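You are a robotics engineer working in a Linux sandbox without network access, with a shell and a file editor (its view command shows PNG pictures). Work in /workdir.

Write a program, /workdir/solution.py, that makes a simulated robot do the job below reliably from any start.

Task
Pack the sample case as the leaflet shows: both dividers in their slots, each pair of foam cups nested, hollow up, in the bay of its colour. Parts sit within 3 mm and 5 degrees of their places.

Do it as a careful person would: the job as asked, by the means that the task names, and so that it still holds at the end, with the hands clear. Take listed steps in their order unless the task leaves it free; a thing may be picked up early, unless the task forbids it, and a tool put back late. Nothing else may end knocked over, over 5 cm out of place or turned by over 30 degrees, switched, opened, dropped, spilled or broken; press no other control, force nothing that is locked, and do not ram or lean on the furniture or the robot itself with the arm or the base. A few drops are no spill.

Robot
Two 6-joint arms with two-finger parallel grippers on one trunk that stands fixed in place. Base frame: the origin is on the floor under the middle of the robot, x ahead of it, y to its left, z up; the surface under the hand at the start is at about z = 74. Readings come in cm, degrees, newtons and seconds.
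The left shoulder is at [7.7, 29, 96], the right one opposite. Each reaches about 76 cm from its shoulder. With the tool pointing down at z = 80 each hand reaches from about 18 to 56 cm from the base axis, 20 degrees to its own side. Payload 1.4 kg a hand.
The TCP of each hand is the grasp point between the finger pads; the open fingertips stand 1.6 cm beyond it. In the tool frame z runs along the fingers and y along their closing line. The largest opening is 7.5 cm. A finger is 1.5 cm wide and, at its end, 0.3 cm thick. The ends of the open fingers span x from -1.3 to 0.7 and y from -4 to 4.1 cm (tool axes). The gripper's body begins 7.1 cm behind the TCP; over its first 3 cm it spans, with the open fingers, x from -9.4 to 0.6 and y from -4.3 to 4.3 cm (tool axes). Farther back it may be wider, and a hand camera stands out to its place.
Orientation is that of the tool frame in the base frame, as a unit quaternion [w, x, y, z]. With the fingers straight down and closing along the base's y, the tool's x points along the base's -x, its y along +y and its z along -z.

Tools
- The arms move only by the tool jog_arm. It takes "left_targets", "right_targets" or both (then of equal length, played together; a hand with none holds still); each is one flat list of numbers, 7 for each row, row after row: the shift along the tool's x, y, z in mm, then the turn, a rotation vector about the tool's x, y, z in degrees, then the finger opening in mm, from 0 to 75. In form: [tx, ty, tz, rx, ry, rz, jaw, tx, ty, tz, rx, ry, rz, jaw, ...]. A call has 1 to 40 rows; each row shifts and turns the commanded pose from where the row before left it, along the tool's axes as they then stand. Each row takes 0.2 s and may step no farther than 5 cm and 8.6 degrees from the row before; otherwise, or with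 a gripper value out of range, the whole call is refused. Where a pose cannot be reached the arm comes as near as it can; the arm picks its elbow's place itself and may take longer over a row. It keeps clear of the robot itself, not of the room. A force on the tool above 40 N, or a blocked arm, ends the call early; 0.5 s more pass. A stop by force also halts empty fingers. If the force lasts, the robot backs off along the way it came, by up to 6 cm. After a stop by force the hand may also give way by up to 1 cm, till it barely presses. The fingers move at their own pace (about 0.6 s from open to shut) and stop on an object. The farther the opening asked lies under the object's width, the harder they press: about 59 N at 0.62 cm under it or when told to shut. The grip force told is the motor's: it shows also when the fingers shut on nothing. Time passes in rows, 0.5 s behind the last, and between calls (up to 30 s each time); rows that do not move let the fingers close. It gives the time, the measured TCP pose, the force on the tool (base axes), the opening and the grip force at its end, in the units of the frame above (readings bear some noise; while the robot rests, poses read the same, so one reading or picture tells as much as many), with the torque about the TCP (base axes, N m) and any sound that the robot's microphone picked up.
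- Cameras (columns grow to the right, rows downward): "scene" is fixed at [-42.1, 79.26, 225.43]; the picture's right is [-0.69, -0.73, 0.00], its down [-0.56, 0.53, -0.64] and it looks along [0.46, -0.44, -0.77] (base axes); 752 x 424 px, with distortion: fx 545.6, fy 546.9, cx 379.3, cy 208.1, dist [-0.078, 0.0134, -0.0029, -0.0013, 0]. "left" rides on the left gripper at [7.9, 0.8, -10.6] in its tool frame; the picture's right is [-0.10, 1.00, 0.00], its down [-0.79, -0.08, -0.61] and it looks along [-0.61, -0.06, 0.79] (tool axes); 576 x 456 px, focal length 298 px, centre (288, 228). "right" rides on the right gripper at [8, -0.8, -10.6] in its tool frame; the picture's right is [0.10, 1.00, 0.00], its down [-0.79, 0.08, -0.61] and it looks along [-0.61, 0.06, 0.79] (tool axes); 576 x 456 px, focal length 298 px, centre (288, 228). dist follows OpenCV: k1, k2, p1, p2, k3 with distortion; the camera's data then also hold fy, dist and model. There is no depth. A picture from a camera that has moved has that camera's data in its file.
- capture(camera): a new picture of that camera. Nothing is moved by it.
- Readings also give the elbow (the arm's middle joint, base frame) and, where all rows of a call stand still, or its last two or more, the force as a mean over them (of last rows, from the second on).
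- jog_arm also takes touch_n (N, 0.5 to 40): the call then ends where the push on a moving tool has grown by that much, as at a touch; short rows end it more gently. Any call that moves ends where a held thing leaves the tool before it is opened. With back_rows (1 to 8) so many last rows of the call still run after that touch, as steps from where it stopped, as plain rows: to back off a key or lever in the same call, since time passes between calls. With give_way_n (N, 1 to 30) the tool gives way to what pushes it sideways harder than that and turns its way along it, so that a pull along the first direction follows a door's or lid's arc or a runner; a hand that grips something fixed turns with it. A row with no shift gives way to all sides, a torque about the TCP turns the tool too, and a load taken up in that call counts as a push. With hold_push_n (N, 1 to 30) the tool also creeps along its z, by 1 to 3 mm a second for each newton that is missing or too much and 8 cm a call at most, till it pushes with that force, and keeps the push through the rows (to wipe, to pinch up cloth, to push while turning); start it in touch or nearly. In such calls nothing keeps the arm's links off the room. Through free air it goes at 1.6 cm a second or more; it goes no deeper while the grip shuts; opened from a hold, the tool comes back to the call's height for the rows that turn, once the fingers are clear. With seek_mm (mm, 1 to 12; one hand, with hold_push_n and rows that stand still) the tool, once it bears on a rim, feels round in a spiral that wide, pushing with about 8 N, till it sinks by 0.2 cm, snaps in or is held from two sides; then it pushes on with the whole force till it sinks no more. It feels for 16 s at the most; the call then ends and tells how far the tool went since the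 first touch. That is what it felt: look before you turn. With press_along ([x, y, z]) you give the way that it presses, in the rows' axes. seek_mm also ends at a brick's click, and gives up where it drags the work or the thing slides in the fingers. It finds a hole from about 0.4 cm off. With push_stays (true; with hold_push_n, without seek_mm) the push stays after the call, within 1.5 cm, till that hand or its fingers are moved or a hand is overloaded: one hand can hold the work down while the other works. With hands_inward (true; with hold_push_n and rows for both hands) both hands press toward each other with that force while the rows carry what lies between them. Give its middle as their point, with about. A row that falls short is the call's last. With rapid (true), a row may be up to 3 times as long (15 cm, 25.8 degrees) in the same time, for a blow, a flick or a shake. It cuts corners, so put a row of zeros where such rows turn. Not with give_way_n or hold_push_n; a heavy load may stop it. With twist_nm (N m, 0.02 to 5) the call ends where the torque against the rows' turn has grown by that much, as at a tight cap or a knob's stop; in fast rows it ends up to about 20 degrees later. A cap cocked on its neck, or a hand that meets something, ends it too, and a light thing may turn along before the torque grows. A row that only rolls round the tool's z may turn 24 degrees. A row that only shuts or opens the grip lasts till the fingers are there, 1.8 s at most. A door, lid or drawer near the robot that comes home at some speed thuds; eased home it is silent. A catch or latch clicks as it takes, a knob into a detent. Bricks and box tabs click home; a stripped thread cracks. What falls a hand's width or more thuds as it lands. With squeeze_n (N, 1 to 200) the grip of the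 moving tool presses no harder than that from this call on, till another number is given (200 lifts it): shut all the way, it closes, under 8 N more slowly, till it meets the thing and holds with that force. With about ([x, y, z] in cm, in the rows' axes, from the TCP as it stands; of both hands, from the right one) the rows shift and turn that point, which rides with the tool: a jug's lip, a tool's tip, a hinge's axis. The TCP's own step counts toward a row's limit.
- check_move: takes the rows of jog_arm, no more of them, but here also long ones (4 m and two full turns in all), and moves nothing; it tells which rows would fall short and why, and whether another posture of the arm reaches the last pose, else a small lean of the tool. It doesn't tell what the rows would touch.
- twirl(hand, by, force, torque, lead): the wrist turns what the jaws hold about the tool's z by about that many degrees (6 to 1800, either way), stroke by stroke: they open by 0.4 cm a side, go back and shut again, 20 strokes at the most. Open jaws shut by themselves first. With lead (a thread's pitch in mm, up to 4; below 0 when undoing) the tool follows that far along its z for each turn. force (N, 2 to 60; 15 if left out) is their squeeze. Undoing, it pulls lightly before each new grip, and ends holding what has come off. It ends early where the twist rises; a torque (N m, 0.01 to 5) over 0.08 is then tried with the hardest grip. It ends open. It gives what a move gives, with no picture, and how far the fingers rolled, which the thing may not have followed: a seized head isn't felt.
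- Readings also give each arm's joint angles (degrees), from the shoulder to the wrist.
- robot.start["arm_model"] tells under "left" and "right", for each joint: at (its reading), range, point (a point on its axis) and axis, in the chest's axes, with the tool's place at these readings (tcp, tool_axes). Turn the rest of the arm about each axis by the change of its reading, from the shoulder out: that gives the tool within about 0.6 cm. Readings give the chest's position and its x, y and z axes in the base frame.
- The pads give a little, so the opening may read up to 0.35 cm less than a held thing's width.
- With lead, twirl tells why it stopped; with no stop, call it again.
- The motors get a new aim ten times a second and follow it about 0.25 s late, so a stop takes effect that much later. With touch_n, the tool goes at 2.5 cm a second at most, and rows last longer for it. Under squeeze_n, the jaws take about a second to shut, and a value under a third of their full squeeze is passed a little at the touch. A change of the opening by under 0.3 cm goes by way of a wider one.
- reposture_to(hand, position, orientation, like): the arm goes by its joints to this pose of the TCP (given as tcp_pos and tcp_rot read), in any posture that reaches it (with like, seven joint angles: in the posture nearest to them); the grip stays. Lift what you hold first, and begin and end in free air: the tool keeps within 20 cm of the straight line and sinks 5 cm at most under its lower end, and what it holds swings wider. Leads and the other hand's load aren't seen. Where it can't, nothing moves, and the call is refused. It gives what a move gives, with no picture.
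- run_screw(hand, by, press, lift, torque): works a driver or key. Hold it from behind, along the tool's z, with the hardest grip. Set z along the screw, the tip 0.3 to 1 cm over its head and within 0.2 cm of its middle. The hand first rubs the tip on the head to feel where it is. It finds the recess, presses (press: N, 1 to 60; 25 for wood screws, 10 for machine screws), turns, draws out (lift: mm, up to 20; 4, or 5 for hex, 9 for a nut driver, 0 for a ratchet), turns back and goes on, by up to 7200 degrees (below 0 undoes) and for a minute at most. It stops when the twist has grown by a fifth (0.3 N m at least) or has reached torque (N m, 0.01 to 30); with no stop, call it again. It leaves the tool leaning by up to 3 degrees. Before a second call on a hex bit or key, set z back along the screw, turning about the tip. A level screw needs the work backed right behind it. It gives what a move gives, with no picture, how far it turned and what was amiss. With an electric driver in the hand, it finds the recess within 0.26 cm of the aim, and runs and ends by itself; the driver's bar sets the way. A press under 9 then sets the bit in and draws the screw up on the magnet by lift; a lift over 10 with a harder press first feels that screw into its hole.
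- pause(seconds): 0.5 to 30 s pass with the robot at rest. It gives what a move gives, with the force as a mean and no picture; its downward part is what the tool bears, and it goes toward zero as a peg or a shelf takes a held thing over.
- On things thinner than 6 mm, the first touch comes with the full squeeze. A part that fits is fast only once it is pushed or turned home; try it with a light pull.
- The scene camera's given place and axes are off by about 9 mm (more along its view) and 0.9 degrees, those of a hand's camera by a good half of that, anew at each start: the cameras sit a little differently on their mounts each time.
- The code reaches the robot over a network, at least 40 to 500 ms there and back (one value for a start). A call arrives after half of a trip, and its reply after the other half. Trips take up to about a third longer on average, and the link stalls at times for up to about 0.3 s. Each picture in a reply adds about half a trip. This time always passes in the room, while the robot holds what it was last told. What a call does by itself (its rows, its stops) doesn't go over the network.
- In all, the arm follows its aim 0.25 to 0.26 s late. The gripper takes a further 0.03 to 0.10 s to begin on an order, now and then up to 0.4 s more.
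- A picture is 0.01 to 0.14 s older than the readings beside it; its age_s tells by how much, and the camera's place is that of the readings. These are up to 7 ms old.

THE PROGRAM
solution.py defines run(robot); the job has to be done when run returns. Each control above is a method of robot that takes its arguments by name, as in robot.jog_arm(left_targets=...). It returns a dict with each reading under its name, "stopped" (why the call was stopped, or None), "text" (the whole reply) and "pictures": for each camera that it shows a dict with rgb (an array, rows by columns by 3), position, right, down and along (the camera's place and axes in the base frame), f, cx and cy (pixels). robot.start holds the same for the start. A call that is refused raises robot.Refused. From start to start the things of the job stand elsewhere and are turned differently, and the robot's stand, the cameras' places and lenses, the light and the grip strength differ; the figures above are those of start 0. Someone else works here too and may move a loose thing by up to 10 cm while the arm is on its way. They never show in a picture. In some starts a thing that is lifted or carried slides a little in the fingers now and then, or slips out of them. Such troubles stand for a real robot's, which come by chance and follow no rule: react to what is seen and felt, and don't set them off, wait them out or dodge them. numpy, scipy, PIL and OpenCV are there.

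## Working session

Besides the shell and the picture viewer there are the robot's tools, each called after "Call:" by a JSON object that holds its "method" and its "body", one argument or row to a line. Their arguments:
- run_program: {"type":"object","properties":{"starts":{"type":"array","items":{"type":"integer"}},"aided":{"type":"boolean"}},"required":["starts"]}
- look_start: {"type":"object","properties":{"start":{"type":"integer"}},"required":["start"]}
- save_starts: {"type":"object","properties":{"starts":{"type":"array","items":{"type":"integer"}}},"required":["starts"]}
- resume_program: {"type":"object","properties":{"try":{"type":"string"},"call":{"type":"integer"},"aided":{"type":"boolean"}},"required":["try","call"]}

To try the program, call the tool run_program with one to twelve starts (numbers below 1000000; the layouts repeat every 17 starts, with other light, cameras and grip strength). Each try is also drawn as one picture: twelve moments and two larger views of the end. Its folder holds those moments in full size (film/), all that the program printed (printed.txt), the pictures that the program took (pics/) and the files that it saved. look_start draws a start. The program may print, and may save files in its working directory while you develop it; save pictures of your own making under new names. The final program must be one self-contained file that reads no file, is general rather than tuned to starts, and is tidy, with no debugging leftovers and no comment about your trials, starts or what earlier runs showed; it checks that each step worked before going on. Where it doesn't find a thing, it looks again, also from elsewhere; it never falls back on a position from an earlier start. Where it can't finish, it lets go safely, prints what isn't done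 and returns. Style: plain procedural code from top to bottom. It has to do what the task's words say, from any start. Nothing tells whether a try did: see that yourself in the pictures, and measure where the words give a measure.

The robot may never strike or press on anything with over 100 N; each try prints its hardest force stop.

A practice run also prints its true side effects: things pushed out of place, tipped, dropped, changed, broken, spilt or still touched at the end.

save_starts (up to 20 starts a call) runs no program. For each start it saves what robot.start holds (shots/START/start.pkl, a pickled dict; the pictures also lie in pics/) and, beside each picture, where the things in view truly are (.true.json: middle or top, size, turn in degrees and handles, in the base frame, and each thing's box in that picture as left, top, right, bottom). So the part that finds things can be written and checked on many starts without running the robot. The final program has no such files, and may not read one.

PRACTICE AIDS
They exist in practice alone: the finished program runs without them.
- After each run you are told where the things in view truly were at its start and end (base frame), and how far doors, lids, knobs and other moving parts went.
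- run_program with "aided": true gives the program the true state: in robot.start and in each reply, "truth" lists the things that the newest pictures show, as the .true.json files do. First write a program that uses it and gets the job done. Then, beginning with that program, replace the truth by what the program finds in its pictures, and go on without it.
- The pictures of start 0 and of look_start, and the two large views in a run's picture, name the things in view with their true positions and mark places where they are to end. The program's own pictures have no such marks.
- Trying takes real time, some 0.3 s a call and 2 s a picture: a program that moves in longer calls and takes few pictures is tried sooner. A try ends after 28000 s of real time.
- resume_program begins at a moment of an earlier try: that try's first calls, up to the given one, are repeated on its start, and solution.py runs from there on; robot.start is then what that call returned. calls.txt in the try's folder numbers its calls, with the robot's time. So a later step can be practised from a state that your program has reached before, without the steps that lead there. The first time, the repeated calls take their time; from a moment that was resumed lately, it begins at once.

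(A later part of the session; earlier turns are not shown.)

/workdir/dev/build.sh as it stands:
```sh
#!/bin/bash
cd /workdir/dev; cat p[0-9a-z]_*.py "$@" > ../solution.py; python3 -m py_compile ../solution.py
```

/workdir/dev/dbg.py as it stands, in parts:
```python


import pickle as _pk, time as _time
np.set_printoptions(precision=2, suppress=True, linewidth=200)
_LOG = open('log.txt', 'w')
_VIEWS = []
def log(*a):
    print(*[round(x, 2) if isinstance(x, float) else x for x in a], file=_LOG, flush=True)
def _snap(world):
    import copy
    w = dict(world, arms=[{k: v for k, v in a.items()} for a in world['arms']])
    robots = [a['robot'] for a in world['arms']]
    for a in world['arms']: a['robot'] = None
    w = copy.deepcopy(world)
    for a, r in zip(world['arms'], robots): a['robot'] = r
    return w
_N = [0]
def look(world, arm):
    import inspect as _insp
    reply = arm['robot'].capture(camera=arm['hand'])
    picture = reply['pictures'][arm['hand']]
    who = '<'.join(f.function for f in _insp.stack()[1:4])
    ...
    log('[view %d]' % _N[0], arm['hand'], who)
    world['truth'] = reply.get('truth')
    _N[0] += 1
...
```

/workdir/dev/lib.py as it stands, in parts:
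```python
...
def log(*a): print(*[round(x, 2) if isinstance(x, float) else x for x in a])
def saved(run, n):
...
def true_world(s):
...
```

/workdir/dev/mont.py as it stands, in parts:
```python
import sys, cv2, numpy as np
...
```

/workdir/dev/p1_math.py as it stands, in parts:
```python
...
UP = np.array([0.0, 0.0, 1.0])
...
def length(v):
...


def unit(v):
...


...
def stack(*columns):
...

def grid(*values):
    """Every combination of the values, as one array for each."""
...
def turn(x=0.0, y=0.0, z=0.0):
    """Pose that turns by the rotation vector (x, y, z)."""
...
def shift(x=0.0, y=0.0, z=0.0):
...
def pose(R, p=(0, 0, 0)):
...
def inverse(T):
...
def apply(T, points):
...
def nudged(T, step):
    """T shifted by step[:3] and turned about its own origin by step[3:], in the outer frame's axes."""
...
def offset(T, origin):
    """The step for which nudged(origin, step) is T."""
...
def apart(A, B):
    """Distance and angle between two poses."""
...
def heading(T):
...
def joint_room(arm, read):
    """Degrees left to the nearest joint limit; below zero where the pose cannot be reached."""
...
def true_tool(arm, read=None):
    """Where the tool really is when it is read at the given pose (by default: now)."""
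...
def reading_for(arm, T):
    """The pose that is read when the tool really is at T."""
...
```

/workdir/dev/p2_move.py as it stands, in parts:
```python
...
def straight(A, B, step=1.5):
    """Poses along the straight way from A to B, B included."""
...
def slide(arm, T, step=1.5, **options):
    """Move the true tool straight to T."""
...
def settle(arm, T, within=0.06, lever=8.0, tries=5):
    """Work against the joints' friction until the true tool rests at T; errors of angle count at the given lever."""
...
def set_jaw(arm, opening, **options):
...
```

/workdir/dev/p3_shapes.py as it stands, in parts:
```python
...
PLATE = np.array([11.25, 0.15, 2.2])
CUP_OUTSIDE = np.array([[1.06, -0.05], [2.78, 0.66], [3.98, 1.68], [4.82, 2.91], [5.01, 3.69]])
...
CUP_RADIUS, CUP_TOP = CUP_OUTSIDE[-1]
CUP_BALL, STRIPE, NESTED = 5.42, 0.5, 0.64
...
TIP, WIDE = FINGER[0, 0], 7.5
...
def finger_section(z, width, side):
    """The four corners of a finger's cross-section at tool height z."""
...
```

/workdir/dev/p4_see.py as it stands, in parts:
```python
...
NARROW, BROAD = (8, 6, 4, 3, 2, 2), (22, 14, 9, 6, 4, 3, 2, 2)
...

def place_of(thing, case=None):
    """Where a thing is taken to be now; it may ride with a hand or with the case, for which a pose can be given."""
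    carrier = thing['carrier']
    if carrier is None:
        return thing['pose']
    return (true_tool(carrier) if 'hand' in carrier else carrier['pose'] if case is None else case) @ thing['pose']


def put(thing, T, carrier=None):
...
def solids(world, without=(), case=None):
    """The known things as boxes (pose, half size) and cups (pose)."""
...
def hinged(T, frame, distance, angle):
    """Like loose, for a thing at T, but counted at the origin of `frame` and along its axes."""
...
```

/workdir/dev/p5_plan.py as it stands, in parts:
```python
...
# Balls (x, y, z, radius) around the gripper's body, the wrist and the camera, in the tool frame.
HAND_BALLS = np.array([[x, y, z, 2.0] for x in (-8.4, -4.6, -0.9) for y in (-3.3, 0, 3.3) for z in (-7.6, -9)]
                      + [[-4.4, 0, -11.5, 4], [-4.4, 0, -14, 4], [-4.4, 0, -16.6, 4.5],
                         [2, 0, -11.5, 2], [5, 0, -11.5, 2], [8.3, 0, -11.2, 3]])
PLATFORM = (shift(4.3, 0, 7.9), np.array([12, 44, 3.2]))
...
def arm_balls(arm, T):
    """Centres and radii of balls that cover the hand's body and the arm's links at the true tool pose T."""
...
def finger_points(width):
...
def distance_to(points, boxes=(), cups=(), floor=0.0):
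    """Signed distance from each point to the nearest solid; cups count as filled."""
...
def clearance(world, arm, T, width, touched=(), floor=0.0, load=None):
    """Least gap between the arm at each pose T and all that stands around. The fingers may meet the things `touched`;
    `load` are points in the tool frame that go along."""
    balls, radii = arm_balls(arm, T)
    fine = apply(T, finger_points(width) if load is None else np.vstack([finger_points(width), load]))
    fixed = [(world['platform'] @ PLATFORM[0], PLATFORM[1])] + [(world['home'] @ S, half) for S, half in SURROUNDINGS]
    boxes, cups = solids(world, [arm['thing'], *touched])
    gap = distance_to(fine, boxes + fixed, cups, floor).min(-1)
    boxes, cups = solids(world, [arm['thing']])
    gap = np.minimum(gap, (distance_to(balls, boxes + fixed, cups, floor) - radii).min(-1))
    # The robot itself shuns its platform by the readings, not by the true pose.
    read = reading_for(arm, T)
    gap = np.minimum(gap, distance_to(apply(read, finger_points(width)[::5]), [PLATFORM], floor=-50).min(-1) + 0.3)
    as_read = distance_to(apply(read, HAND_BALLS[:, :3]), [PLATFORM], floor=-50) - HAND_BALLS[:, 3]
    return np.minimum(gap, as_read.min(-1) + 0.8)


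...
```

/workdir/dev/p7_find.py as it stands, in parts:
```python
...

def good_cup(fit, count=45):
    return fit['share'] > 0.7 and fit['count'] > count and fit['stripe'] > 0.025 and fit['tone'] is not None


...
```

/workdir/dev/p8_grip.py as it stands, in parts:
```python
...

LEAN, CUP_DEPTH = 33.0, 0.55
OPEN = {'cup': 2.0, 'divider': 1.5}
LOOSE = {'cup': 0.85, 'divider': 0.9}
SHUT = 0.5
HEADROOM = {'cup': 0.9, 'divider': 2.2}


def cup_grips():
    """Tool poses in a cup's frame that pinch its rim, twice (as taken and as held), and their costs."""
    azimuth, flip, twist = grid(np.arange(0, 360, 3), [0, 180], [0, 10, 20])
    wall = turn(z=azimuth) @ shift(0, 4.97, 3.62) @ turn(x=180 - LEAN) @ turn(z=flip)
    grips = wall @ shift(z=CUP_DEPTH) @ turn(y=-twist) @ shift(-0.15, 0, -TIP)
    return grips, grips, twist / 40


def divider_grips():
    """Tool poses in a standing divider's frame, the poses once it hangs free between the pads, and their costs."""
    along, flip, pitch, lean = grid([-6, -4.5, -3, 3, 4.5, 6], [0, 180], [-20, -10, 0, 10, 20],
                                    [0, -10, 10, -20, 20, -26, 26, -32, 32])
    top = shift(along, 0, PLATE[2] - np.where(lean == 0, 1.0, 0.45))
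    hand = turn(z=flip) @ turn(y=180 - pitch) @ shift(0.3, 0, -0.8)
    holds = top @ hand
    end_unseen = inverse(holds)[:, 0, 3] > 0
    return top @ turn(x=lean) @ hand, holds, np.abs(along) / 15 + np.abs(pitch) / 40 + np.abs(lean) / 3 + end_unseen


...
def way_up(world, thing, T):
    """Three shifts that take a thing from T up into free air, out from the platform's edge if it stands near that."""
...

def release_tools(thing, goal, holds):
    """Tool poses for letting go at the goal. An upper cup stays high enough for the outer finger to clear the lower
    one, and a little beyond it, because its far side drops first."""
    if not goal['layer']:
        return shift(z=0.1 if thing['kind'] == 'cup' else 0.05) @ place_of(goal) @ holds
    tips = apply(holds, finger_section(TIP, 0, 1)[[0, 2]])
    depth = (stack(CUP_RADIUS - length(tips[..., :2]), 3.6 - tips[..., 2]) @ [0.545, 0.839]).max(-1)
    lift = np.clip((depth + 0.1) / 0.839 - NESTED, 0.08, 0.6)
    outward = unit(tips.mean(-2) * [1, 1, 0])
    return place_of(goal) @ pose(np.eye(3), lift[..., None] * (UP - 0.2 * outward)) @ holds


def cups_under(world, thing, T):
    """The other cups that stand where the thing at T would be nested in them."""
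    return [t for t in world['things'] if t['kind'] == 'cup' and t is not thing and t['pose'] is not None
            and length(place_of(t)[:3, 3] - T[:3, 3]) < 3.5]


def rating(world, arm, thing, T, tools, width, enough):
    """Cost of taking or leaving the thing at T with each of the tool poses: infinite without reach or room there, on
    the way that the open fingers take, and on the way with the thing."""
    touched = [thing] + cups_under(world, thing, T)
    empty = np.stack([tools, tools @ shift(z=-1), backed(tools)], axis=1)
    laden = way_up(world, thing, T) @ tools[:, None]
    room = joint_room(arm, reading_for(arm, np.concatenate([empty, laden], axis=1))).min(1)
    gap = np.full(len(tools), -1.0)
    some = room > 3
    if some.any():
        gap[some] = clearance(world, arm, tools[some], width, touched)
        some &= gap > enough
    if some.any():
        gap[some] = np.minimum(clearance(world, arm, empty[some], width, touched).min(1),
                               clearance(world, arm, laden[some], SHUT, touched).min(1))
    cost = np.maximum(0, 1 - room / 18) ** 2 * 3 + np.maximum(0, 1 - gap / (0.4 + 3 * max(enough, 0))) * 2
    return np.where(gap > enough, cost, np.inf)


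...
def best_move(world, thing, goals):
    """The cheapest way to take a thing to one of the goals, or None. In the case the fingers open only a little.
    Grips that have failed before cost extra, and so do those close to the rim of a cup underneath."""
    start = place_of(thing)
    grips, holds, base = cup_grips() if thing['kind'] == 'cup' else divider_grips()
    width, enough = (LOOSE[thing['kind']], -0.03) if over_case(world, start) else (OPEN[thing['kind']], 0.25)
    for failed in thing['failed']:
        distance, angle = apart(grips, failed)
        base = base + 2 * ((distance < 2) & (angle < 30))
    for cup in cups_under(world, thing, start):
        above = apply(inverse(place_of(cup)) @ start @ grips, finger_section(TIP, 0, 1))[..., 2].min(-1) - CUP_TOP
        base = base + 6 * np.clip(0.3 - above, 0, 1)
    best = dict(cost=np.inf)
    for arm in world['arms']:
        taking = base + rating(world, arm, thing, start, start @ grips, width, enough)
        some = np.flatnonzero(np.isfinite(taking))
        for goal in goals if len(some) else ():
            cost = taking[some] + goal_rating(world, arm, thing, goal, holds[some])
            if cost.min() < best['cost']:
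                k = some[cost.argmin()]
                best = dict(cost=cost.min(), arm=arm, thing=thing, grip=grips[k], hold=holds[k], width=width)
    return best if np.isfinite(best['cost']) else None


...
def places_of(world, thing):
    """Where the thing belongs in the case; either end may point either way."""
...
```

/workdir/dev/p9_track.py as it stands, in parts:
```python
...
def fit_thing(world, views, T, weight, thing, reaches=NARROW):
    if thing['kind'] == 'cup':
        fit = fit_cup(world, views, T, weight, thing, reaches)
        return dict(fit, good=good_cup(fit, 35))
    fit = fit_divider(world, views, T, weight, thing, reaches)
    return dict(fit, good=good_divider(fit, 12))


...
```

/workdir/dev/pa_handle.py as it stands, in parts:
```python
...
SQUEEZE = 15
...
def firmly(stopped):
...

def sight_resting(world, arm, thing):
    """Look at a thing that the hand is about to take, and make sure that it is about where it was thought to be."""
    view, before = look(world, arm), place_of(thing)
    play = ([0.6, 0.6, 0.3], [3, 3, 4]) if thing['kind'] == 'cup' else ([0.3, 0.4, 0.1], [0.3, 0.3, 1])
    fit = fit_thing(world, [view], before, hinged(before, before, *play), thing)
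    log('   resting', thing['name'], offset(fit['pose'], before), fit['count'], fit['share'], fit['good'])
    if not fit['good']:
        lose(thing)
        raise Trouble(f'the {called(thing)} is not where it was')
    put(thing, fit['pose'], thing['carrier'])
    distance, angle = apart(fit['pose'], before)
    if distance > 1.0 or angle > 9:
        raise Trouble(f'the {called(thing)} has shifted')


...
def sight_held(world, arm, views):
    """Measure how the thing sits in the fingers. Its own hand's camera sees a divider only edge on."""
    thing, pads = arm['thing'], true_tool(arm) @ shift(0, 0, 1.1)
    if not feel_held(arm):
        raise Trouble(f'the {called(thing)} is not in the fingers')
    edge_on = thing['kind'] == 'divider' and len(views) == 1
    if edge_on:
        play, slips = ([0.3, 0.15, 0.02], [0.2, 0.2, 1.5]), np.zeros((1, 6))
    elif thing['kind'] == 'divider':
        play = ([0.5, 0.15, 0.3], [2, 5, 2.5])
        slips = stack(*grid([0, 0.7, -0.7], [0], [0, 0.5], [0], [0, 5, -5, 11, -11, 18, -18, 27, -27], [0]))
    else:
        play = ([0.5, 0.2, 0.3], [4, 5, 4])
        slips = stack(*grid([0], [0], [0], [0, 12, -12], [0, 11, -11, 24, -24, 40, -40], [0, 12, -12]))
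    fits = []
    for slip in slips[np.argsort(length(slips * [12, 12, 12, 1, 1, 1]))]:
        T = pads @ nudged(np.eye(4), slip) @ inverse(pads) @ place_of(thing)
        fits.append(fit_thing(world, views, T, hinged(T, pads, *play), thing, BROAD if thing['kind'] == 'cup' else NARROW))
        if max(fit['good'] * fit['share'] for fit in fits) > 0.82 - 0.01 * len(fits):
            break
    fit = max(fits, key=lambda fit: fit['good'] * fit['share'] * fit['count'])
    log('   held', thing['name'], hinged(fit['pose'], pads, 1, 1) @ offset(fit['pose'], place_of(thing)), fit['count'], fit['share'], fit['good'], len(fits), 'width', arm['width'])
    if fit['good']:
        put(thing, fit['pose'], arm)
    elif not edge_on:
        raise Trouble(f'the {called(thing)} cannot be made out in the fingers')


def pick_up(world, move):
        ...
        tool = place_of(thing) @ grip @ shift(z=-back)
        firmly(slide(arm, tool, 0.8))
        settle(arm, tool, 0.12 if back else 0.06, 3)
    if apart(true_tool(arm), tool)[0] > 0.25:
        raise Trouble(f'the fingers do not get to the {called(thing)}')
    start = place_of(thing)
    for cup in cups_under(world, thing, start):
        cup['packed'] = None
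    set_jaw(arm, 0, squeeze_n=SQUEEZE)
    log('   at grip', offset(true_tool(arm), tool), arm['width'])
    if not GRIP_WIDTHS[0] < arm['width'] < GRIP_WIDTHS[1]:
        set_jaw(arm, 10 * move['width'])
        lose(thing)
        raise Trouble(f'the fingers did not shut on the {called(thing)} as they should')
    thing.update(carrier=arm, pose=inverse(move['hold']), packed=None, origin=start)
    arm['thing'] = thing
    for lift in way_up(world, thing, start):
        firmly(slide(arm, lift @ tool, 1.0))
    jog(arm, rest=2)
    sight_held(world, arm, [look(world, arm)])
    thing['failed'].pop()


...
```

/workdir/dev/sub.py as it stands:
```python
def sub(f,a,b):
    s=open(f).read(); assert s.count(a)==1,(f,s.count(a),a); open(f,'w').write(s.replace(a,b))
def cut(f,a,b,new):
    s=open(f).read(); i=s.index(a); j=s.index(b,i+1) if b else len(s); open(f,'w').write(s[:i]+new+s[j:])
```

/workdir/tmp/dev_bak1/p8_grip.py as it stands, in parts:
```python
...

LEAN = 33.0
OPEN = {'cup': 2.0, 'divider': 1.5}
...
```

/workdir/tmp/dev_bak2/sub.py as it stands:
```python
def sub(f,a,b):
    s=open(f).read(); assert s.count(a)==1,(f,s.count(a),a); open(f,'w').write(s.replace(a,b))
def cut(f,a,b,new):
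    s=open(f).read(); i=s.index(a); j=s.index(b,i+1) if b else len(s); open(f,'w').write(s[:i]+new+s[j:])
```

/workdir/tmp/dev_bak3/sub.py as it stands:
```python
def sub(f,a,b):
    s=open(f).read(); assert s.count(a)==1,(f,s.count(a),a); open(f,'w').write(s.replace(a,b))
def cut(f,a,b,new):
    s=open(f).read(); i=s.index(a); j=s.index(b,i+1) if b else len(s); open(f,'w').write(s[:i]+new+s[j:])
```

```bash
cd /workdir/dev; mkdir -p ../tmp/dev_bak4; cp p*.py ../tmp/dev_bak4/
cat > /tmp/ed.py <<'EOF'
from sub import *
# 1. acceptance of held cups, broad reach for resting cups
sub('p7_find.py',"""def good_cup(fit, count=45):
    return fit['share'] > 0.7 and""","""def good_cup(fit, count=45, share=0.7):
    return fit['share'] > share and""")
sub('p9_track.py',"""        return dict(fit, good=good_cup(fit, 35))""","""        return dict(fit, good=good_cup(fit, 35, 0.58 if is_held(thing) else 0.7))""")
sub('p4_see.py',"""def place_of(thing, case=None):
    \"\"\"Where a thing is taken to be now; it may ride with a hand or with the case, for which a pose can be given.\"\"\"
    carrier = thing['carrier']
    if carrier is None:
        return thing['pose']
    return (true_tool(carrier) if 'hand' in carrier else carrier['pose'] if case is None else case) @ thing['pose']
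""","""def is_held(thing):
    return 'hand' in (thing['carrier'] or ())


def place_of(thing, case=None):
    \"\"\"Where a thing is taken to be now; it may ride with a hand or with the case, for which a pose can be given.\"\"\"
    carrier = thing['carrier']
    if carrier is None:
        return thing['pose']
    return (true_tool(carrier) if is_held(thing) else carrier['pose'] if case is None else case) @ thing['pose']
""")
sub('pa_handle.py',"""    fit = fit_thing(world, [view], before, hinged(before, before, *play), thing)
    log('   resting'""","""    fits = [fit_thing(world, [view], before, hinged(before, before, *play), thing, reaches) for reaches in (NARROW, BROAD)]
    fit = max(fits, key=merit)
    log('   resting'""")
sub('pa_handle.py',"""    fit = max(fits, key=lambda fit: fit['good'] * fit['share'] * fit['count'])
""","""    fit = max(fits, key=merit)
""")
sub('pa_handle.py',"""def sight_resting(""","""def merit(fit):
    return fit['good'] * fit['share'] * fit['count']


def sight_resting(""")
# 2. leaning grips
sub('p8_grip.py',"""    along, flip, pitch, lean = grid([-6, -4.5, -3, 3, 4.5, 6], [0, 180], [-20, -10, 0, 10, 20],
                                    [0, -10, 10, -20, 20, -26, 26, -32, 32])
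    top = shift(along, 0, PLATE[2] - np.where(lean == 0, 1.0, 0.45))
""","""    along, flip, pitch, lean, way = grid([-6, -4.5, -3, -1.5, 1.5, 3, 4.5, 6], [0, 180], [-20, -10, 0, 10, 20],
                                         [0, 8, 14, 17, 20, 23, 26, 32], [-1, 1])
    top = shift(along, 0, PLATE[2] - np.interp(lean, [0, 20], [1.0, 0.45]))
""")
sub('p8_grip.py',"""    return top @ turn(x=lean) @ hand, holds, np.abs(along) / 15 + np.abs(pitch) / 40 + np.abs(lean) / 3 + end_unseen
""","""    return top @ turn(x=way * lean) @ hand, holds, np.abs(along) / 15 + np.abs(pitch) / 40 + lean / 3 + end_unseen


def eased(thing, T, tools):
    \"\"\"Where the tools go once they have shut on the thing at T. One that leans against a divider rights itself, and
    tips the divider toward it as far as the clips allow, so that nothing jams.\"\"\"
    if thing['kind'] == 'cup':
        return tools
    local = inverse(T) @ tools @ shift(z=0.8)
    lean = np.degrees(np.arctan(local[..., 2, 1] / local[..., 1, 1]))
    tipped = np.clip(lean, -8, 8)
    return T @ nudged(local, stack(0, -tipped / 16, 0, -np.clip(lean - tipped, -11, 11), 0, 0)) @ shift(z=-0.8)
""")
sub('p8_grip.py',"""    laden = way_up(world, thing, T) @ tools[:, None]
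""","""    laden = np.concatenate([[np.eye(4)], way_up(world, thing, T)]) @ eased(thing, T, tools)[:, None]
""")
sub('p8_grip.py',"'divider': 2.2}","'divider': 4.0}")
sub('pa_handle.py',"""    set_jaw(arm, 0, squeeze_n=SQUEEZE)
    log('   at grip', offset(true_tool(arm), tool), arm['width'])
""","""    set_jaw(arm, 0, squeeze_n=SQUEEZE)
    log('   at grip', offset(true_tool(arm), tool), arm['width'])
    if apart(eased(thing, start, tool), tool)[0] > 0.1:
        tool = eased(thing, start, tool)
        firmly(slide(arm, tool, 0.6))
        settle(arm, tool, 0.1, 3, 2)
        log('   eased', offset(true_tool(arm), tool), arm['width'])
""")
# 3. shallow grips on nested cups
sub('p8_grip.py',"LEAN, CUP_DEPTH = 33.0, 0.55","LEAN = 33.0")
sub('p8_grip.py',"""def cup_grips():
    \"\"\"Tool poses in a cup's frame that pinch its rim, twice (as taken and as held), and their costs.\"\"\"""","""def cup_grips(nested):
    \"\"\"Tool poses in a cup's frame that pinch its rim, twice (as taken and as held), and their costs.\"\"\"""")
sub('p8_grip.py',"shift(z=CUP_DEPTH)","shift(z=0.36 if nested else 0.55)")
sub('p8_grip.py',"shift(-0.15, 0, -TIP)","shift(-0.08, 0, -TIP)")
sub('p8_grip.py',"""    grips, holds, base = cup_grips() if thing['kind'] == 'cup' else divider_grips()
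""","""    grips, holds, base = cup_grips(bool(cups_under(world, thing, start))) if thing['kind'] == 'cup' else divider_grips()
""")
EOF
PYTHONPATH=. python3 /tmp/ed.py
cat > t19.py <<'EOF'
from lib import *
for s in map(int,sys.argv[1:]) if len(sys.argv)>1 else range(17):
    W=true_world(s); out=[]; t0=time.time(); C=W['case']['pose']
    for th in W['things']: th['failed']=[]
    for th in W['things'][:2]:
        th['layer']=0
        m=best_move(W,th,places_of(W,th))
        out.append('None' if m is None else '%s %.1f u%.1f l%.0f p%.0f'%(m['arm']['hand'][0],m['cost'],inverse(m['hold'])[0,3],np.degrees(np.arcsin(m['grip'][2,1])),np.degrees(np.arcsin(m['hold'][2,0]))))
        put(th,place_of(places_of(W,th)[0]))
    for th in W['things'][2:]:
        o=[]
        for layer in (0,1):
            th['layer']=layer; m=best_move(W,th,places_of(W,th))
            o.append(' -- ' if m is None else '%s%.1f'%(m['arm']['hand'][0],m['cost']))
        out.append('/'.join(o))
    print(s,' | '.join(out),round(time.time()-t0,1),flush=True)
EOF
(python3 t19.py 0 1 2 3 4 5 6 7 8 > /tmp/a.txt &  python3 t19.py 9 10 11 12 13 14 15 16 > /tmp/b.txt; wait); cat /tmp/a.txt /tmp/b.txt
```

```text
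0 r 0.3 u-1.6 l0 p-10 | r 0.4 u-6.3 l0 p-0 |  -- /r0.2 |  -- /r0.8 |  -- /r1.5 |  -- /l0.3 |  -- /r0.2 |  -- /r0.2 |  -- /l0.2 |  -- /r0.6 29.2
1 r 0.1 u-1.8 l0 p-0 | r 0.2 u-3.3 l0 p-0 |  -- /l0.2 |  -- /r0.5 |  -- /r0.2 |  -- /l0.2 |  -- /r0.2 |  -- /l0.2 |  -- /l0.2 |  -- /r0.7 32.6
2 l 0.1 u-1.8 l0 p-0 | l 0.2 u-3.3 l0 p-0 |  -- /l0.2 |  -- /r0.2 |  -- /r0.2 |  -- /l0.2 |  -- /l0.2 |  -- /l0.2 |  -- /l0.2 |  -- /r0.3 32.5
3 l 0.6 u-3.0 l0 p-10 | l 0.5 u-3.0 l0 p-10 |  -- /l0.2 |  -- /r0.2 |  -- /r0.2 |  -- /l0.7 |  -- /l0.3 |  -- /l0.2 |  -- /l0.2 |  -- /r0.2 40.2
4 l 0.3 u-1.6 l0 p-10 | l 0.4 u-4.8 l0 p-0 |  -- /l0.2 |  -- /r0.2 |  -- /r0.2 |  -- /l0.3 |  -- /l0.3 |  -- /l0.5 |  -- /l0.2 |  -- /r0.2 33.6
5 l 2.9 u-1.8 l-8 p-0 | l 12.1 u-3.3 l-32 p-0 |  -- /l0.2 |  -- /r0.2 |  -- /l0.9 |  -- /l1.0 |  -- /l0.5 |  -- /l0.2 |  -- /l0.4 |  -- /r0.8 22.0
6 l 0.3 u-3.3 l0 p-0 | l 0.3 u-3.3 l0 p-0 |  -- /l0.2 |  -- /r0.2 |  -- /r0.2 |  -- /l0.5 |  -- /r0.2 |  -- /l0.2 |  -- /l0.4 |  -- /r0.5 28.1
7 l 0.1 u-1.8 l0 p-0 | l 0.2 u-3.3 l0 p-0 |  -- /l0.2 |  -- /r0.2 |  -- /r0.2 |  -- /l2.4 |  -- /l0.2 |  -- /l0.3 |  -- /l0.2 |  -- /r0.2 27.7
8 r 0.1 u-1.8 l0 p-0 | r 0.2 u-3.3 l0 p-0 |  -- /l0.2 |  -- /r0.3 |  -- /r0.2 |  -- /r0.2 |  -- /r0.2 |  -- /r0.3 |  -- /l0.2 |  -- /r0.2 32.3
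9 l 0.5 u-3.0 l0 p-10 | l 0.5 u-3.0 l0 p-10 |  -- /l0.2 |  -- /r0.2 |  -- /r0.7 |  -- /l0.5 |  -- /l0.3 |  -- /r0.2 |  -- /l0.2 |  -- /r0.6 30.4
10 r 0.1 u-1.8 l0 p-0 | r 0.2 u-3.3 l0 p-0 |  -- /l0.2 |  -- /r0.4 |  -- /r0.3 |  -- /r0.7 |  -- /r0.2 |  -- /r0.5 |  -- /l0.4 |  -- /r0.2 34.6
11 r 0.6 u-1.3 l0 p-20 | r 0.5 u-3.0 l0 p-10 |  -- /l0.2 |  -- /r0.5 |  -- /r0.2 |  -- /l0.2 |  -- /r0.5 |  -- /l0.2 |  -- /l0.2 |  -- /r0.2 38.4
12 l 0.5 u-3.0 l0 p-10 | l 0.5 u-3.0 l0 p-10 |  -- /l0.2 |  -- /r0.2 |  -- /r0.7 |  -- /l1.0 |  -- /l0.3 |  -- /r0.2 |  -- /l0.2 |  -- /r0.2 40.1
13 l 0.3 u-1.6 l0 p-10 | l 0.4 u-4.8 l0 p-0 |  -- /l0.2 |  -- /r0.2 |  -- /r0.2 |  -- /l0.7 |  -- /l0.3 |  -- /r0.2 |  -- /l0.2 |  -- /l0.2 36.9
14 l 2.9 u-1.8 l-8 p-0 | l 12.1 u-3.3 l-32 p-0 |  -- /l1.2 |  -- /r0.2 |  -- /r0.2 |  -- /l0.2 |  -- /r1.2 |  -- /l0.2 |  -- /l0.2 |  -- /r0.8 21.9
15 l 0.1 u-1.8 l0 p-0 | l 0.2 u-3.3 l0 p-0 |  -- /l0.2 |  -- /r0.2 |  -- /r0.2 |  -- /l1.1 |  -- /r0.2 |  -- /l0.2 |  -- /l0.2 |  -- /r0.5 27.3
16 l 0.5 u-3.0 l0 p-10 | l 0.5 u-3.0 l0 p-10 |  -- /l0.5 |  -- /r0.2 |  -- /r0.2 |  -- /l0.2 |  -- /r0.2 |  -- /r0.2 |  -- /l0.2 |  -- /r0.6 30.7
```

```bash
cd /workdir/dev; diff ../tmp/dev_bak3/p3_shapes.py p3_shapes.py; cat > t48.py <<'EOF'
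from lib import *
W=true_world(1)
for th in W['things']: th['failed']=[]; th['layer']=0
for th in W['things'][:2]: put(th,place_of(places_of(W,th)[0]))
th=W['things'][2]; g=places_of(W,th)[0]
grips,holds,base=cup_grips(False)
for a in W['arms']:
    tools=release_tools(th,g,holds)
    gap=clearance(W,a,tools,LOOSE['cup'],[th]); room=joint_room(a,reading_for(a,tools))
    print(a['hand'],np.sort(gap[room>3])[-10:])
    b,c=solids(W,[th]); d=distance_to(apply(tools,finger_points(LOOSE['cup'])),b,c).min(-1); print(np.sort(d)[-10:])
EOF
python3 t48.py; grep -n "gap" ../runs/017_start2/log.txt | head -12
```

```text
19,21c19,21
< FINGER = np.array([[1.58, -0.3, 0.62, 0.0, 0.2], [-1.3, -3.2, 0.62, 0.1, 0.65], [-3.5, -5.8, 0.62, 0.2, 1.6],
<                    [-4.7, -9.7, 0.62, 0.25, 2.15], [-6.0, -9.9, 0.62, 0.3, 2.4]])
< TIP = FINGER[0, 0]
---
> FINGER = np.array([[1.58, -0.47, 0.62, 0.0, 0.27], [-1.09, -2.95, 0.62, 0.09, 0.75], [-3.5, -5.8, 0.62, 0.2, 1.77],
>                    [-4.7, -9.7, 0.62, 0.25, 2.25], [-6.0, -9.9, 0.62, 0.3, 2.4]])
> TIP, WIDE = FINGER[0, 0], 7.5
69c69,80
< FLOOR_EDGES = floor_edges()
---
> def finger_edges():
>     """The outline of the wide open fingers as their own camera sees it."""
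>     edges = []
>     for side in (-1, 1):
>         tip, kink, root = [finger_section(z, WIDE, side) for z in FINGER[:3, 0]]
>         edges += [edge(root[3], kink[3], [0, -side, 0], 0.35), edge(kink[3], tip[3], [0, -side, 0], 0.2),
>                   edge(tip[3], (tip[2] + tip[3]) / 2, -UP, 0.02), edge(tip[2], tip[0], [0, side, 0], 0.25),
>                   edge(tip[0], kink[0], [0, side, 0], 0.3)]
>     return np.vstack(edges)
> 
> 
> FLOOR_EDGES, FINGER_EDGES = floor_edges(), finger_edges()
left [-0.09 -0.07 -0.07 -0.07 -0.07 -0.03 -0.02 -0.02 -0.   -0.  ]
[-0.02 -0.02 -0.02 -0.02 -0.02 -0.02 -0.   -0.   -0.   -0.  ]
right [-0.07 -0.07 -0.07 -0.02 -0.02 -0.02 -0.02 -0.02 -0.   -0.  ]
[-0.02 -0.02 -0.02 -0.02 -0.02 -0.02 -0.   -0.   -0.   -0.  ]
226:   release [-0.01 -0.01 -0.08  0.17 -0.    0.09] lift 0.1 gap 0.16 az [-0.77 -0.63]
250:   release [0.01 0.   0.05 0.   0.02 0.01] lift 0.1 gap 0.15 az [-0.66 -0.75]
274:   release [-0.01  0.01 -0.06  0.1   0.11  0.06] lift 0.1 gap 0.1 az [-0.76 -0.65]
298:   release [0.07 0.03 0.01 0.19 0.04 0.04] lift 0.1 gap 0.02 az [0.69 0.73]
326:   release [ 0.08  0.09  0.04 -0.07 -0.12  0.11] lift 0.29 gap 0.54 az [-0.74  0.67]
365:   release [ 0.03  0.01 -0.03  0.07 -0.08  0.12] lift 0.16 gap 0.39 az [-0.82  0.58]
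389:   release [-0.03  0.02  0.01  0.34  0.24 -0.12] lift 0.08 gap 0.62 az [-0.75 -0.66]
422:   release [ 0.02  0.01  0.01  0.17 -0.02 -0.1 ] lift 0.19 gap 0.59 az [-0.73  0.69]
```

```bash
cd /workdir/dev; cat > /tmp/ed.py <<'EOF'
from sub import *
cut('p8_grip.py',"def release_tools(","def cups_under(",'''def release_tools(thing, goal, holds):
    """Tool poses for letting go at the goal. A lower cup is tipped onto the far edge of its foot, which keeps the
    fingers off the bay's walls. An upper cup stays high enough for the outer finger to clear the lower one, and a
    little beyond it, because its far side drops first."""
    if thing['kind'] == 'divider':
        return shift(z=0.05) @ place_of(goal) @ holds
    tips = apply(holds, finger_section(TIP, 0, 1)[[0, 2]])
    outward = unit(tips.mean(-2) * [1, 1, 0])
    if not goal['layer']:
        heel = pose(np.eye(3), -CUP_OUTSIDE[0, 0] * outward)
        tipped = heel @ turn(2 * outward[..., 1], -2 * outward[..., 0]) @ inverse(heel)
        return shift(z=0.07) @ place_of(goal) @ tipped @ holds
    depth = (stack(CUP_RADIUS - length(tips[..., :2]), 3.6 - tips[..., 2]) @ [0.545, 0.839]).max(-1)
    lift = np.clip((depth + 0.1) / 0.839 - NESTED, 0.08, 0.6)
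    return place_of(goal) @ pose(np.eye(3), lift[..., None] * (UP - 0.2 * outward)) @ holds


''')
EOF
PYTHONPATH=. python3 /tmp/ed.py; python3 t48.py; grep -n "move yellow" -B3 -A12 ../runs/017_start5/log.txt | head -60
```

```text
left [0.09 0.09 0.09 0.13 0.13 0.14 0.18 0.19 0.19 0.19]
[0.18 0.18 0.19 0.19 0.19 0.19 0.19 0.19 0.2  0.2 ]
right [0.13 0.13 0.13 0.18 0.19 0.19 0.19 0.19 0.2  0.2 ]
[0.18 0.18 0.19 0.19 0.19 0.19 0.19 0.19 0.2  0.2 ]
114-[view 39] left look_at<inspect_closely<next_step
115-   case [ 0.05  0.1   0.08 -0.01  0.19  0.3 ] 499 0.98 0.95 1
116-INSPECT blue divider 0 True [0.11 0.07] [-0.08  0.06  0.01  0.92  0.69 -0.3 ] 81 0.93
117:move yellow divider left 8.62
118-[view 40] left sight_resting<pick_up<take
119-   resting yellow [ 0.13  0.12 -0.06  0.04  0.13  0.18] 68 0.92 True
120-[view 41] left sight_resting<pick_up<take
121-   resting yellow [ 0.03  0.08 -0.04  0.02  0.07 -0.01] 63 0.94 True
122-   at grip [ 0.33 -0.1  -0.06  0.11 -0.87 -0.22] 0.48
123-[view 42] left pick_up<take<next_step
124-   held yellow [-0.    0.02 -0.   -0.01  0.   -2.09] 13 0.54 False 1 width 0.24
125-   deliver [inf  0.]
126-TROUBLE the left arm did not get where it was sent (stopped in row 13 (left hand): the held thing left the tool; the commanded pose is now the measured one)
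127-[view 43] left look_at<find_case<review
128-   case [ 0.05  0.08 -0.03  0.12 -0.12  0.08] 545 0.99 0.97 1
129-INSPECT blue divider 0 True [0.03 0.04] [-0.02  0.03 -0.    0.01 -0.03  0.06] 90 0.98
```

```bash
cd /workdir/dev; cat > t49.py <<'EOF'
from lib import *
W,a,v,d=saved('017_start5',39)
th=W['things'][1]; print(place_of(th)[:3,3],heading(place_of(th)), apply(W['platform']@PLATFORM[0],PLATFORM[1]))
t0=time.time(); m=best_move(W,th,places_of(W,th)); print(time.time()-t0)
print(m['arm']['hand'],m['cost'],inverse(m['hold'])[0,3],np.degrees(np.arcsin(m['grip'][2,1])),np.degrees(np.arcsin(m['hold'][2,0])))
T=place_of(th); tool=T@m['grip']; e=eased(th,T,tool); print(tool@shift(z=.8)); print(e@shift(z=.8))
arm=m['arm']
print(clearance(W,arm,tool,1.5,[th]), clearance(W,arm,straight(tool,e,0.4),0.3,[th]), clearance(W,arm,way_up(W,th,T)@e,0.3,[th]))
EOF
python3 t49.py
```

```text
[18.86  5.66  2.34] 89.73014537539017 [16.96 44.2  11.18]
1.4548594951629639
left 12.235842067402652 -3.3 -32.0 -7.016709298534876e-15
[[ 0.    0.85 -0.53 18.88]
 [ 1.   -0.    0.    8.96]
 [-0.   -0.53 -0.85  4.09]
 [ 0.    0.    0.    1.  ]]
[[ 0.    0.93 -0.36 19.38]
 [ 1.   -0.    0.    8.96]
 [-0.   -0.36 -0.93  4.09]
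 [ 0.    0.    0.    1.  ]]
0.4656263174045338 [1.09 1.14 1.18 1.12 1.04 0.95 0.87 0.78 0.7  0.62] [1.29 3.33 4.29]
```

```bash
cd /workdir/dev; cat > t49.py <<'EOF'
from lib import *
W,a,v,d=saved('017_start5',39)
th=W['things'][1]; T=place_of(th); arm=W['arms'][0]
grips,holds,base=divider_grips()
lean=np.degrees(np.arcsin(grips[:,2,1])); u=inverse(holds)[:,0,3]
sel=np.flatnonzero((np.abs(u+3.3)<.01)&(np.abs(holds[:,2,0])<.01)&((T@grips)[:,0,2]<0.01)&((T@grips)[:,1,0]>0))
def parts(tool,width):
    balls,radii=arm_balls(arm,tool); P=[(W['platform']@PLATFORM[0],PLATFORM[1])]; read=reading_for(arm,tool)
    return np.array([distance_to(apply(tool,finger_points(width)),P,floor=-50).min(), (distance_to(balls,P,floor=-50)-radii).min(),
      distance_to(apply(read, finger_points(width)[::5]), [PLATFORM], floor=-50).min()+.3, (distance_to(apply(read, HAND_BALLS[:, :3]), [PLATFORM], floor=-50) - HAND_BALLS[:, 3]).min()+.8, joint_room(arm,read)])
for k in sel:
    tool=T@grips[k]; print(round(lean[k]),parts(tool,1.5),parts(eased(th,T,tool),.5),parts(eased(th,T,tool),.3))
print(offset(reading_for(arm,tool),tool))
EOF
python3 t49.py
```

```text
0 [-1.7  -1.23 -0.02 -0.66 45.62] [-1.2  -1.23  0.48 -0.66 45.62] [-1.1  -1.23  0.58 -0.66 45.62]
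0 [-1.7  -1.23 -0.02 -0.66 45.62] [-1.2  -1.23  0.48 -0.66 45.62] [-1.1  -1.23  0.58 -0.66 45.62]
-8 [-0.9  -0.64  0.49  0.02 46.92] [ 0.09 -0.64  1.47  0.2  46.56] [ 0.19 -0.64  1.57  0.2  46.56]
-14 [-0.28 -0.29  0.93  0.73 42.12] [ 0.09 -0.47  1.47  0.34 46.19] [ 0.19 -0.47  1.57  0.34 46.19]
-17 [ 0.04 -0.07  1.06  1.14 39.61] [ 0.09 -0.39  1.47  0.42 46.01] [ 0.19 -0.39  1.57  0.42 46.01]
-20 [ 0.36  0.23  1.03  1.55 37.01] [ 0.19 -0.27  1.54  0.6  45.1 ] [ 0.29 -0.27  1.64  0.6  45.1 ]
-23 [ 0.42  0.49  1.01  1.91 34.49] [ 0.5  -0.15  1.75  0.93 42.85] [ 0.6  -0.15  1.84  0.93 42.85]
-26 [ 0.44  0.8   0.99  2.29 31.89] [ 0.81  0.05  1.96  1.29 40.52] [ 0.91  0.05  2.06  1.29 40.52]
-32 [ 0.47  1.47  1.    3.05 26.41] [ 1.39  0.62  1.97  2.05 35.61] [ 1.49  0.62  2.06  2.05 35.61]
[-0.76  1.29  0.84  4.86  2.05  0.58]
```

```bash
cd /workdir/dev; cat > /tmp/ed.py <<'EOF'
from sub import *
sub('p5_plan.py',"""HAND_BALLS = np.array([[x, y, z, 2.0] for x in (-8.4, -4.6, -0.9) for y in (-3.3, 0, 3.3) for z in (-7.6, -9)]
""","""HAND_BALLS = np.array([[x, y, -7.9, 1.25] for x in np.linspace(-8.7, -0.1, 6) for y in (-3.5, 3.5)]
                      + [[x, y, -9, 2.0] for x in (-8.4, -4.6, -0.9) for y in (-3.3, 0, 3.3)]
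""")
sub('p5_plan.py',"as_read.min(-1) + 0.8)","as_read.min(-1))")
EOF
PYTHONPATH=. python3 /tmp/ed.py; sed -i 's/HAND_BALLS\[:, 3\]).min()+.8/HAND_BALLS[:, 3]).min()/' t49.py; python3 t49.py
```

```text
0 [-1.7  -0.19 -0.02 -0.43 45.62] [-1.2  -0.19  0.48 -0.43 45.62] [-1.1  -0.19  0.58 -0.43 45.62]
0 [-1.7  -0.19 -0.02 -0.43 45.62] [-1.2  -0.19  0.48 -0.43 45.62] [-1.1  -0.19  0.58 -0.43 45.62]
-8 [-0.9   0.44  0.49  0.25 46.92] [ 0.09  0.44  1.47  0.36 46.56] [ 0.19  0.44  1.57  0.36 46.56]
-14 [-0.28  0.79  0.93  0.9  42.12] [ 0.09  0.6   1.47  0.51 46.19] [ 0.19  0.6   1.57  0.51 46.19]
-17 [ 0.04  0.99  1.06  1.28 39.61] [ 0.09  0.68  1.47  0.59 46.01] [ 0.19  0.68  1.57  0.59 46.01]
-20 [ 0.36  1.25  1.03  1.69 37.01] [ 0.19  0.81  1.54  0.76 45.1 ] [ 0.29  0.81  1.64  0.76 45.1 ]
-23 [ 0.42  1.49  1.01  2.04 34.49] [ 0.5   0.91  1.75  1.07 42.85] [ 0.6   0.91  1.84  1.07 42.85]
-26 [ 0.44  1.77  0.99  2.41 31.89] [ 0.81  1.08  1.96  1.42 40.52] [ 0.91  1.08  2.06  1.42 40.52]
-32 [ 0.47  2.41  1.    3.17 26.41] [ 1.39  1.59  1.97  2.16 35.61] [ 1.49  1.59  2.06  2.16 35.61]
[-0.76  1.29  0.84  4.86  2.05  0.58]
```

```bash
cd /workdir/dev; sed -i 's/np.clip(lean - tipped, -11, 11)/np.clip(lean - tipped, -10, 10)/' p8_grip.py; cat > t50.py <<'EOF'
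from lib import *
W,a,v,d=saved('017_start5',39)
th=W['things'][1]
m=best_move(W,th,places_of(W,th))
print(m['arm']['hand'],m['cost'],inverse(m['hold'])[0,3],np.degrees(np.arcsin(m['grip'][2,1])),np.degrees(np.arcsin(m['hold'][2,0])))
EOF
python3 t50.py; (python3 t19.py 0 3 7 > /tmp/a.txt &  python3 t19.py 11 12 14 > /tmp/b.txt; wait); cat /tmp/a.txt /tmp/b.txt; ./build.sh dbg.py
```

```text
left 8.355074921366796 -3.3 -19.999999999999996 -7.016709298534876e-15
0 r 0.3 u-1.6 l0 p-10 | r 0.4 u-6.3 l0 p-0 | r1.2/r0.2 | r2.1/r1.0 | r4.1/r1.5 | l1.2/l0.3 | r1.2/r0.2 | r1.2/r0.2 | l1.6/l0.2 | r1.7/r0.6 28.6
3 l 0.6 u-3.0 l0 p-10 | l 0.5 u-3.0 l0 p-10 | l1.6/l0.2 | l1.2/r0.2 | r1.6/r0.2 | l2.2/l0.7 | l1.8/l0.3 | l1.6/l0.2 | l1.6/l0.2 | r1.6/r0.2 29.1
7 l 0.1 u-1.8 l0 p-0 | l 0.2 u-3.3 l0 p-0 | l1.2/l0.2 | r1.2/r0.2 | r1.2/r0.2 | l3.4/l2.4 | r1.2/l0.2 | l1.6/l0.3 | l1.2/l0.2 | r1.7/r0.2 29.9
11 r 0.6 u-1.3 l0 p-20 | r 0.5 u-3.0 l0 p-10 | l1.6/l0.2 | r1.6/r0.5 | r1.2/r0.2 | l1.2/l0.2 | r1.6/r0.5 | r2.0/l0.2 | l1.6/l0.2 | r1.6/r0.2 34.0
12 l 0.5 u-3.0 l0 p-10 | l 0.5 u-3.0 l0 p-10 | l1.6/l0.2 | r1.2/r0.2 | r2.7/r0.7 | l2.2/l1.0 | r1.5/l0.3 | l1.6/r0.2 | l1.5/l0.2 | r1.6/r0.2 31.1
14 l 1.4 u-1.8 l0 p-0 | l 8.2 u-3.3 l-20 p-0 | l3.5/l1.2 | r1.2/r0.2 | r1.2/r0.2 | l1.6/l0.2 | r2.8/r1.2 | l1.6/l0.2 | l1.2/l0.2 | r2.0/r0.8 24.1
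```

```bash
cd /workdir/dev; python3 - <<'EOF'
from sub import *
sub('p8_grip.py',"np.abs(along) / 15 + np.abs(pitch)","np.abs(np.abs(along) - 3) / 12 + np.abs(pitch)")
EOF
./build.sh dbg.py; cp ../solution.py ../tmp/sol_018.py; du -sh ../runs; df -h /workdir | tail -1
```

```text
2.2G	../runs
/dev/vda        252G  3.8G   78G   5% /
```

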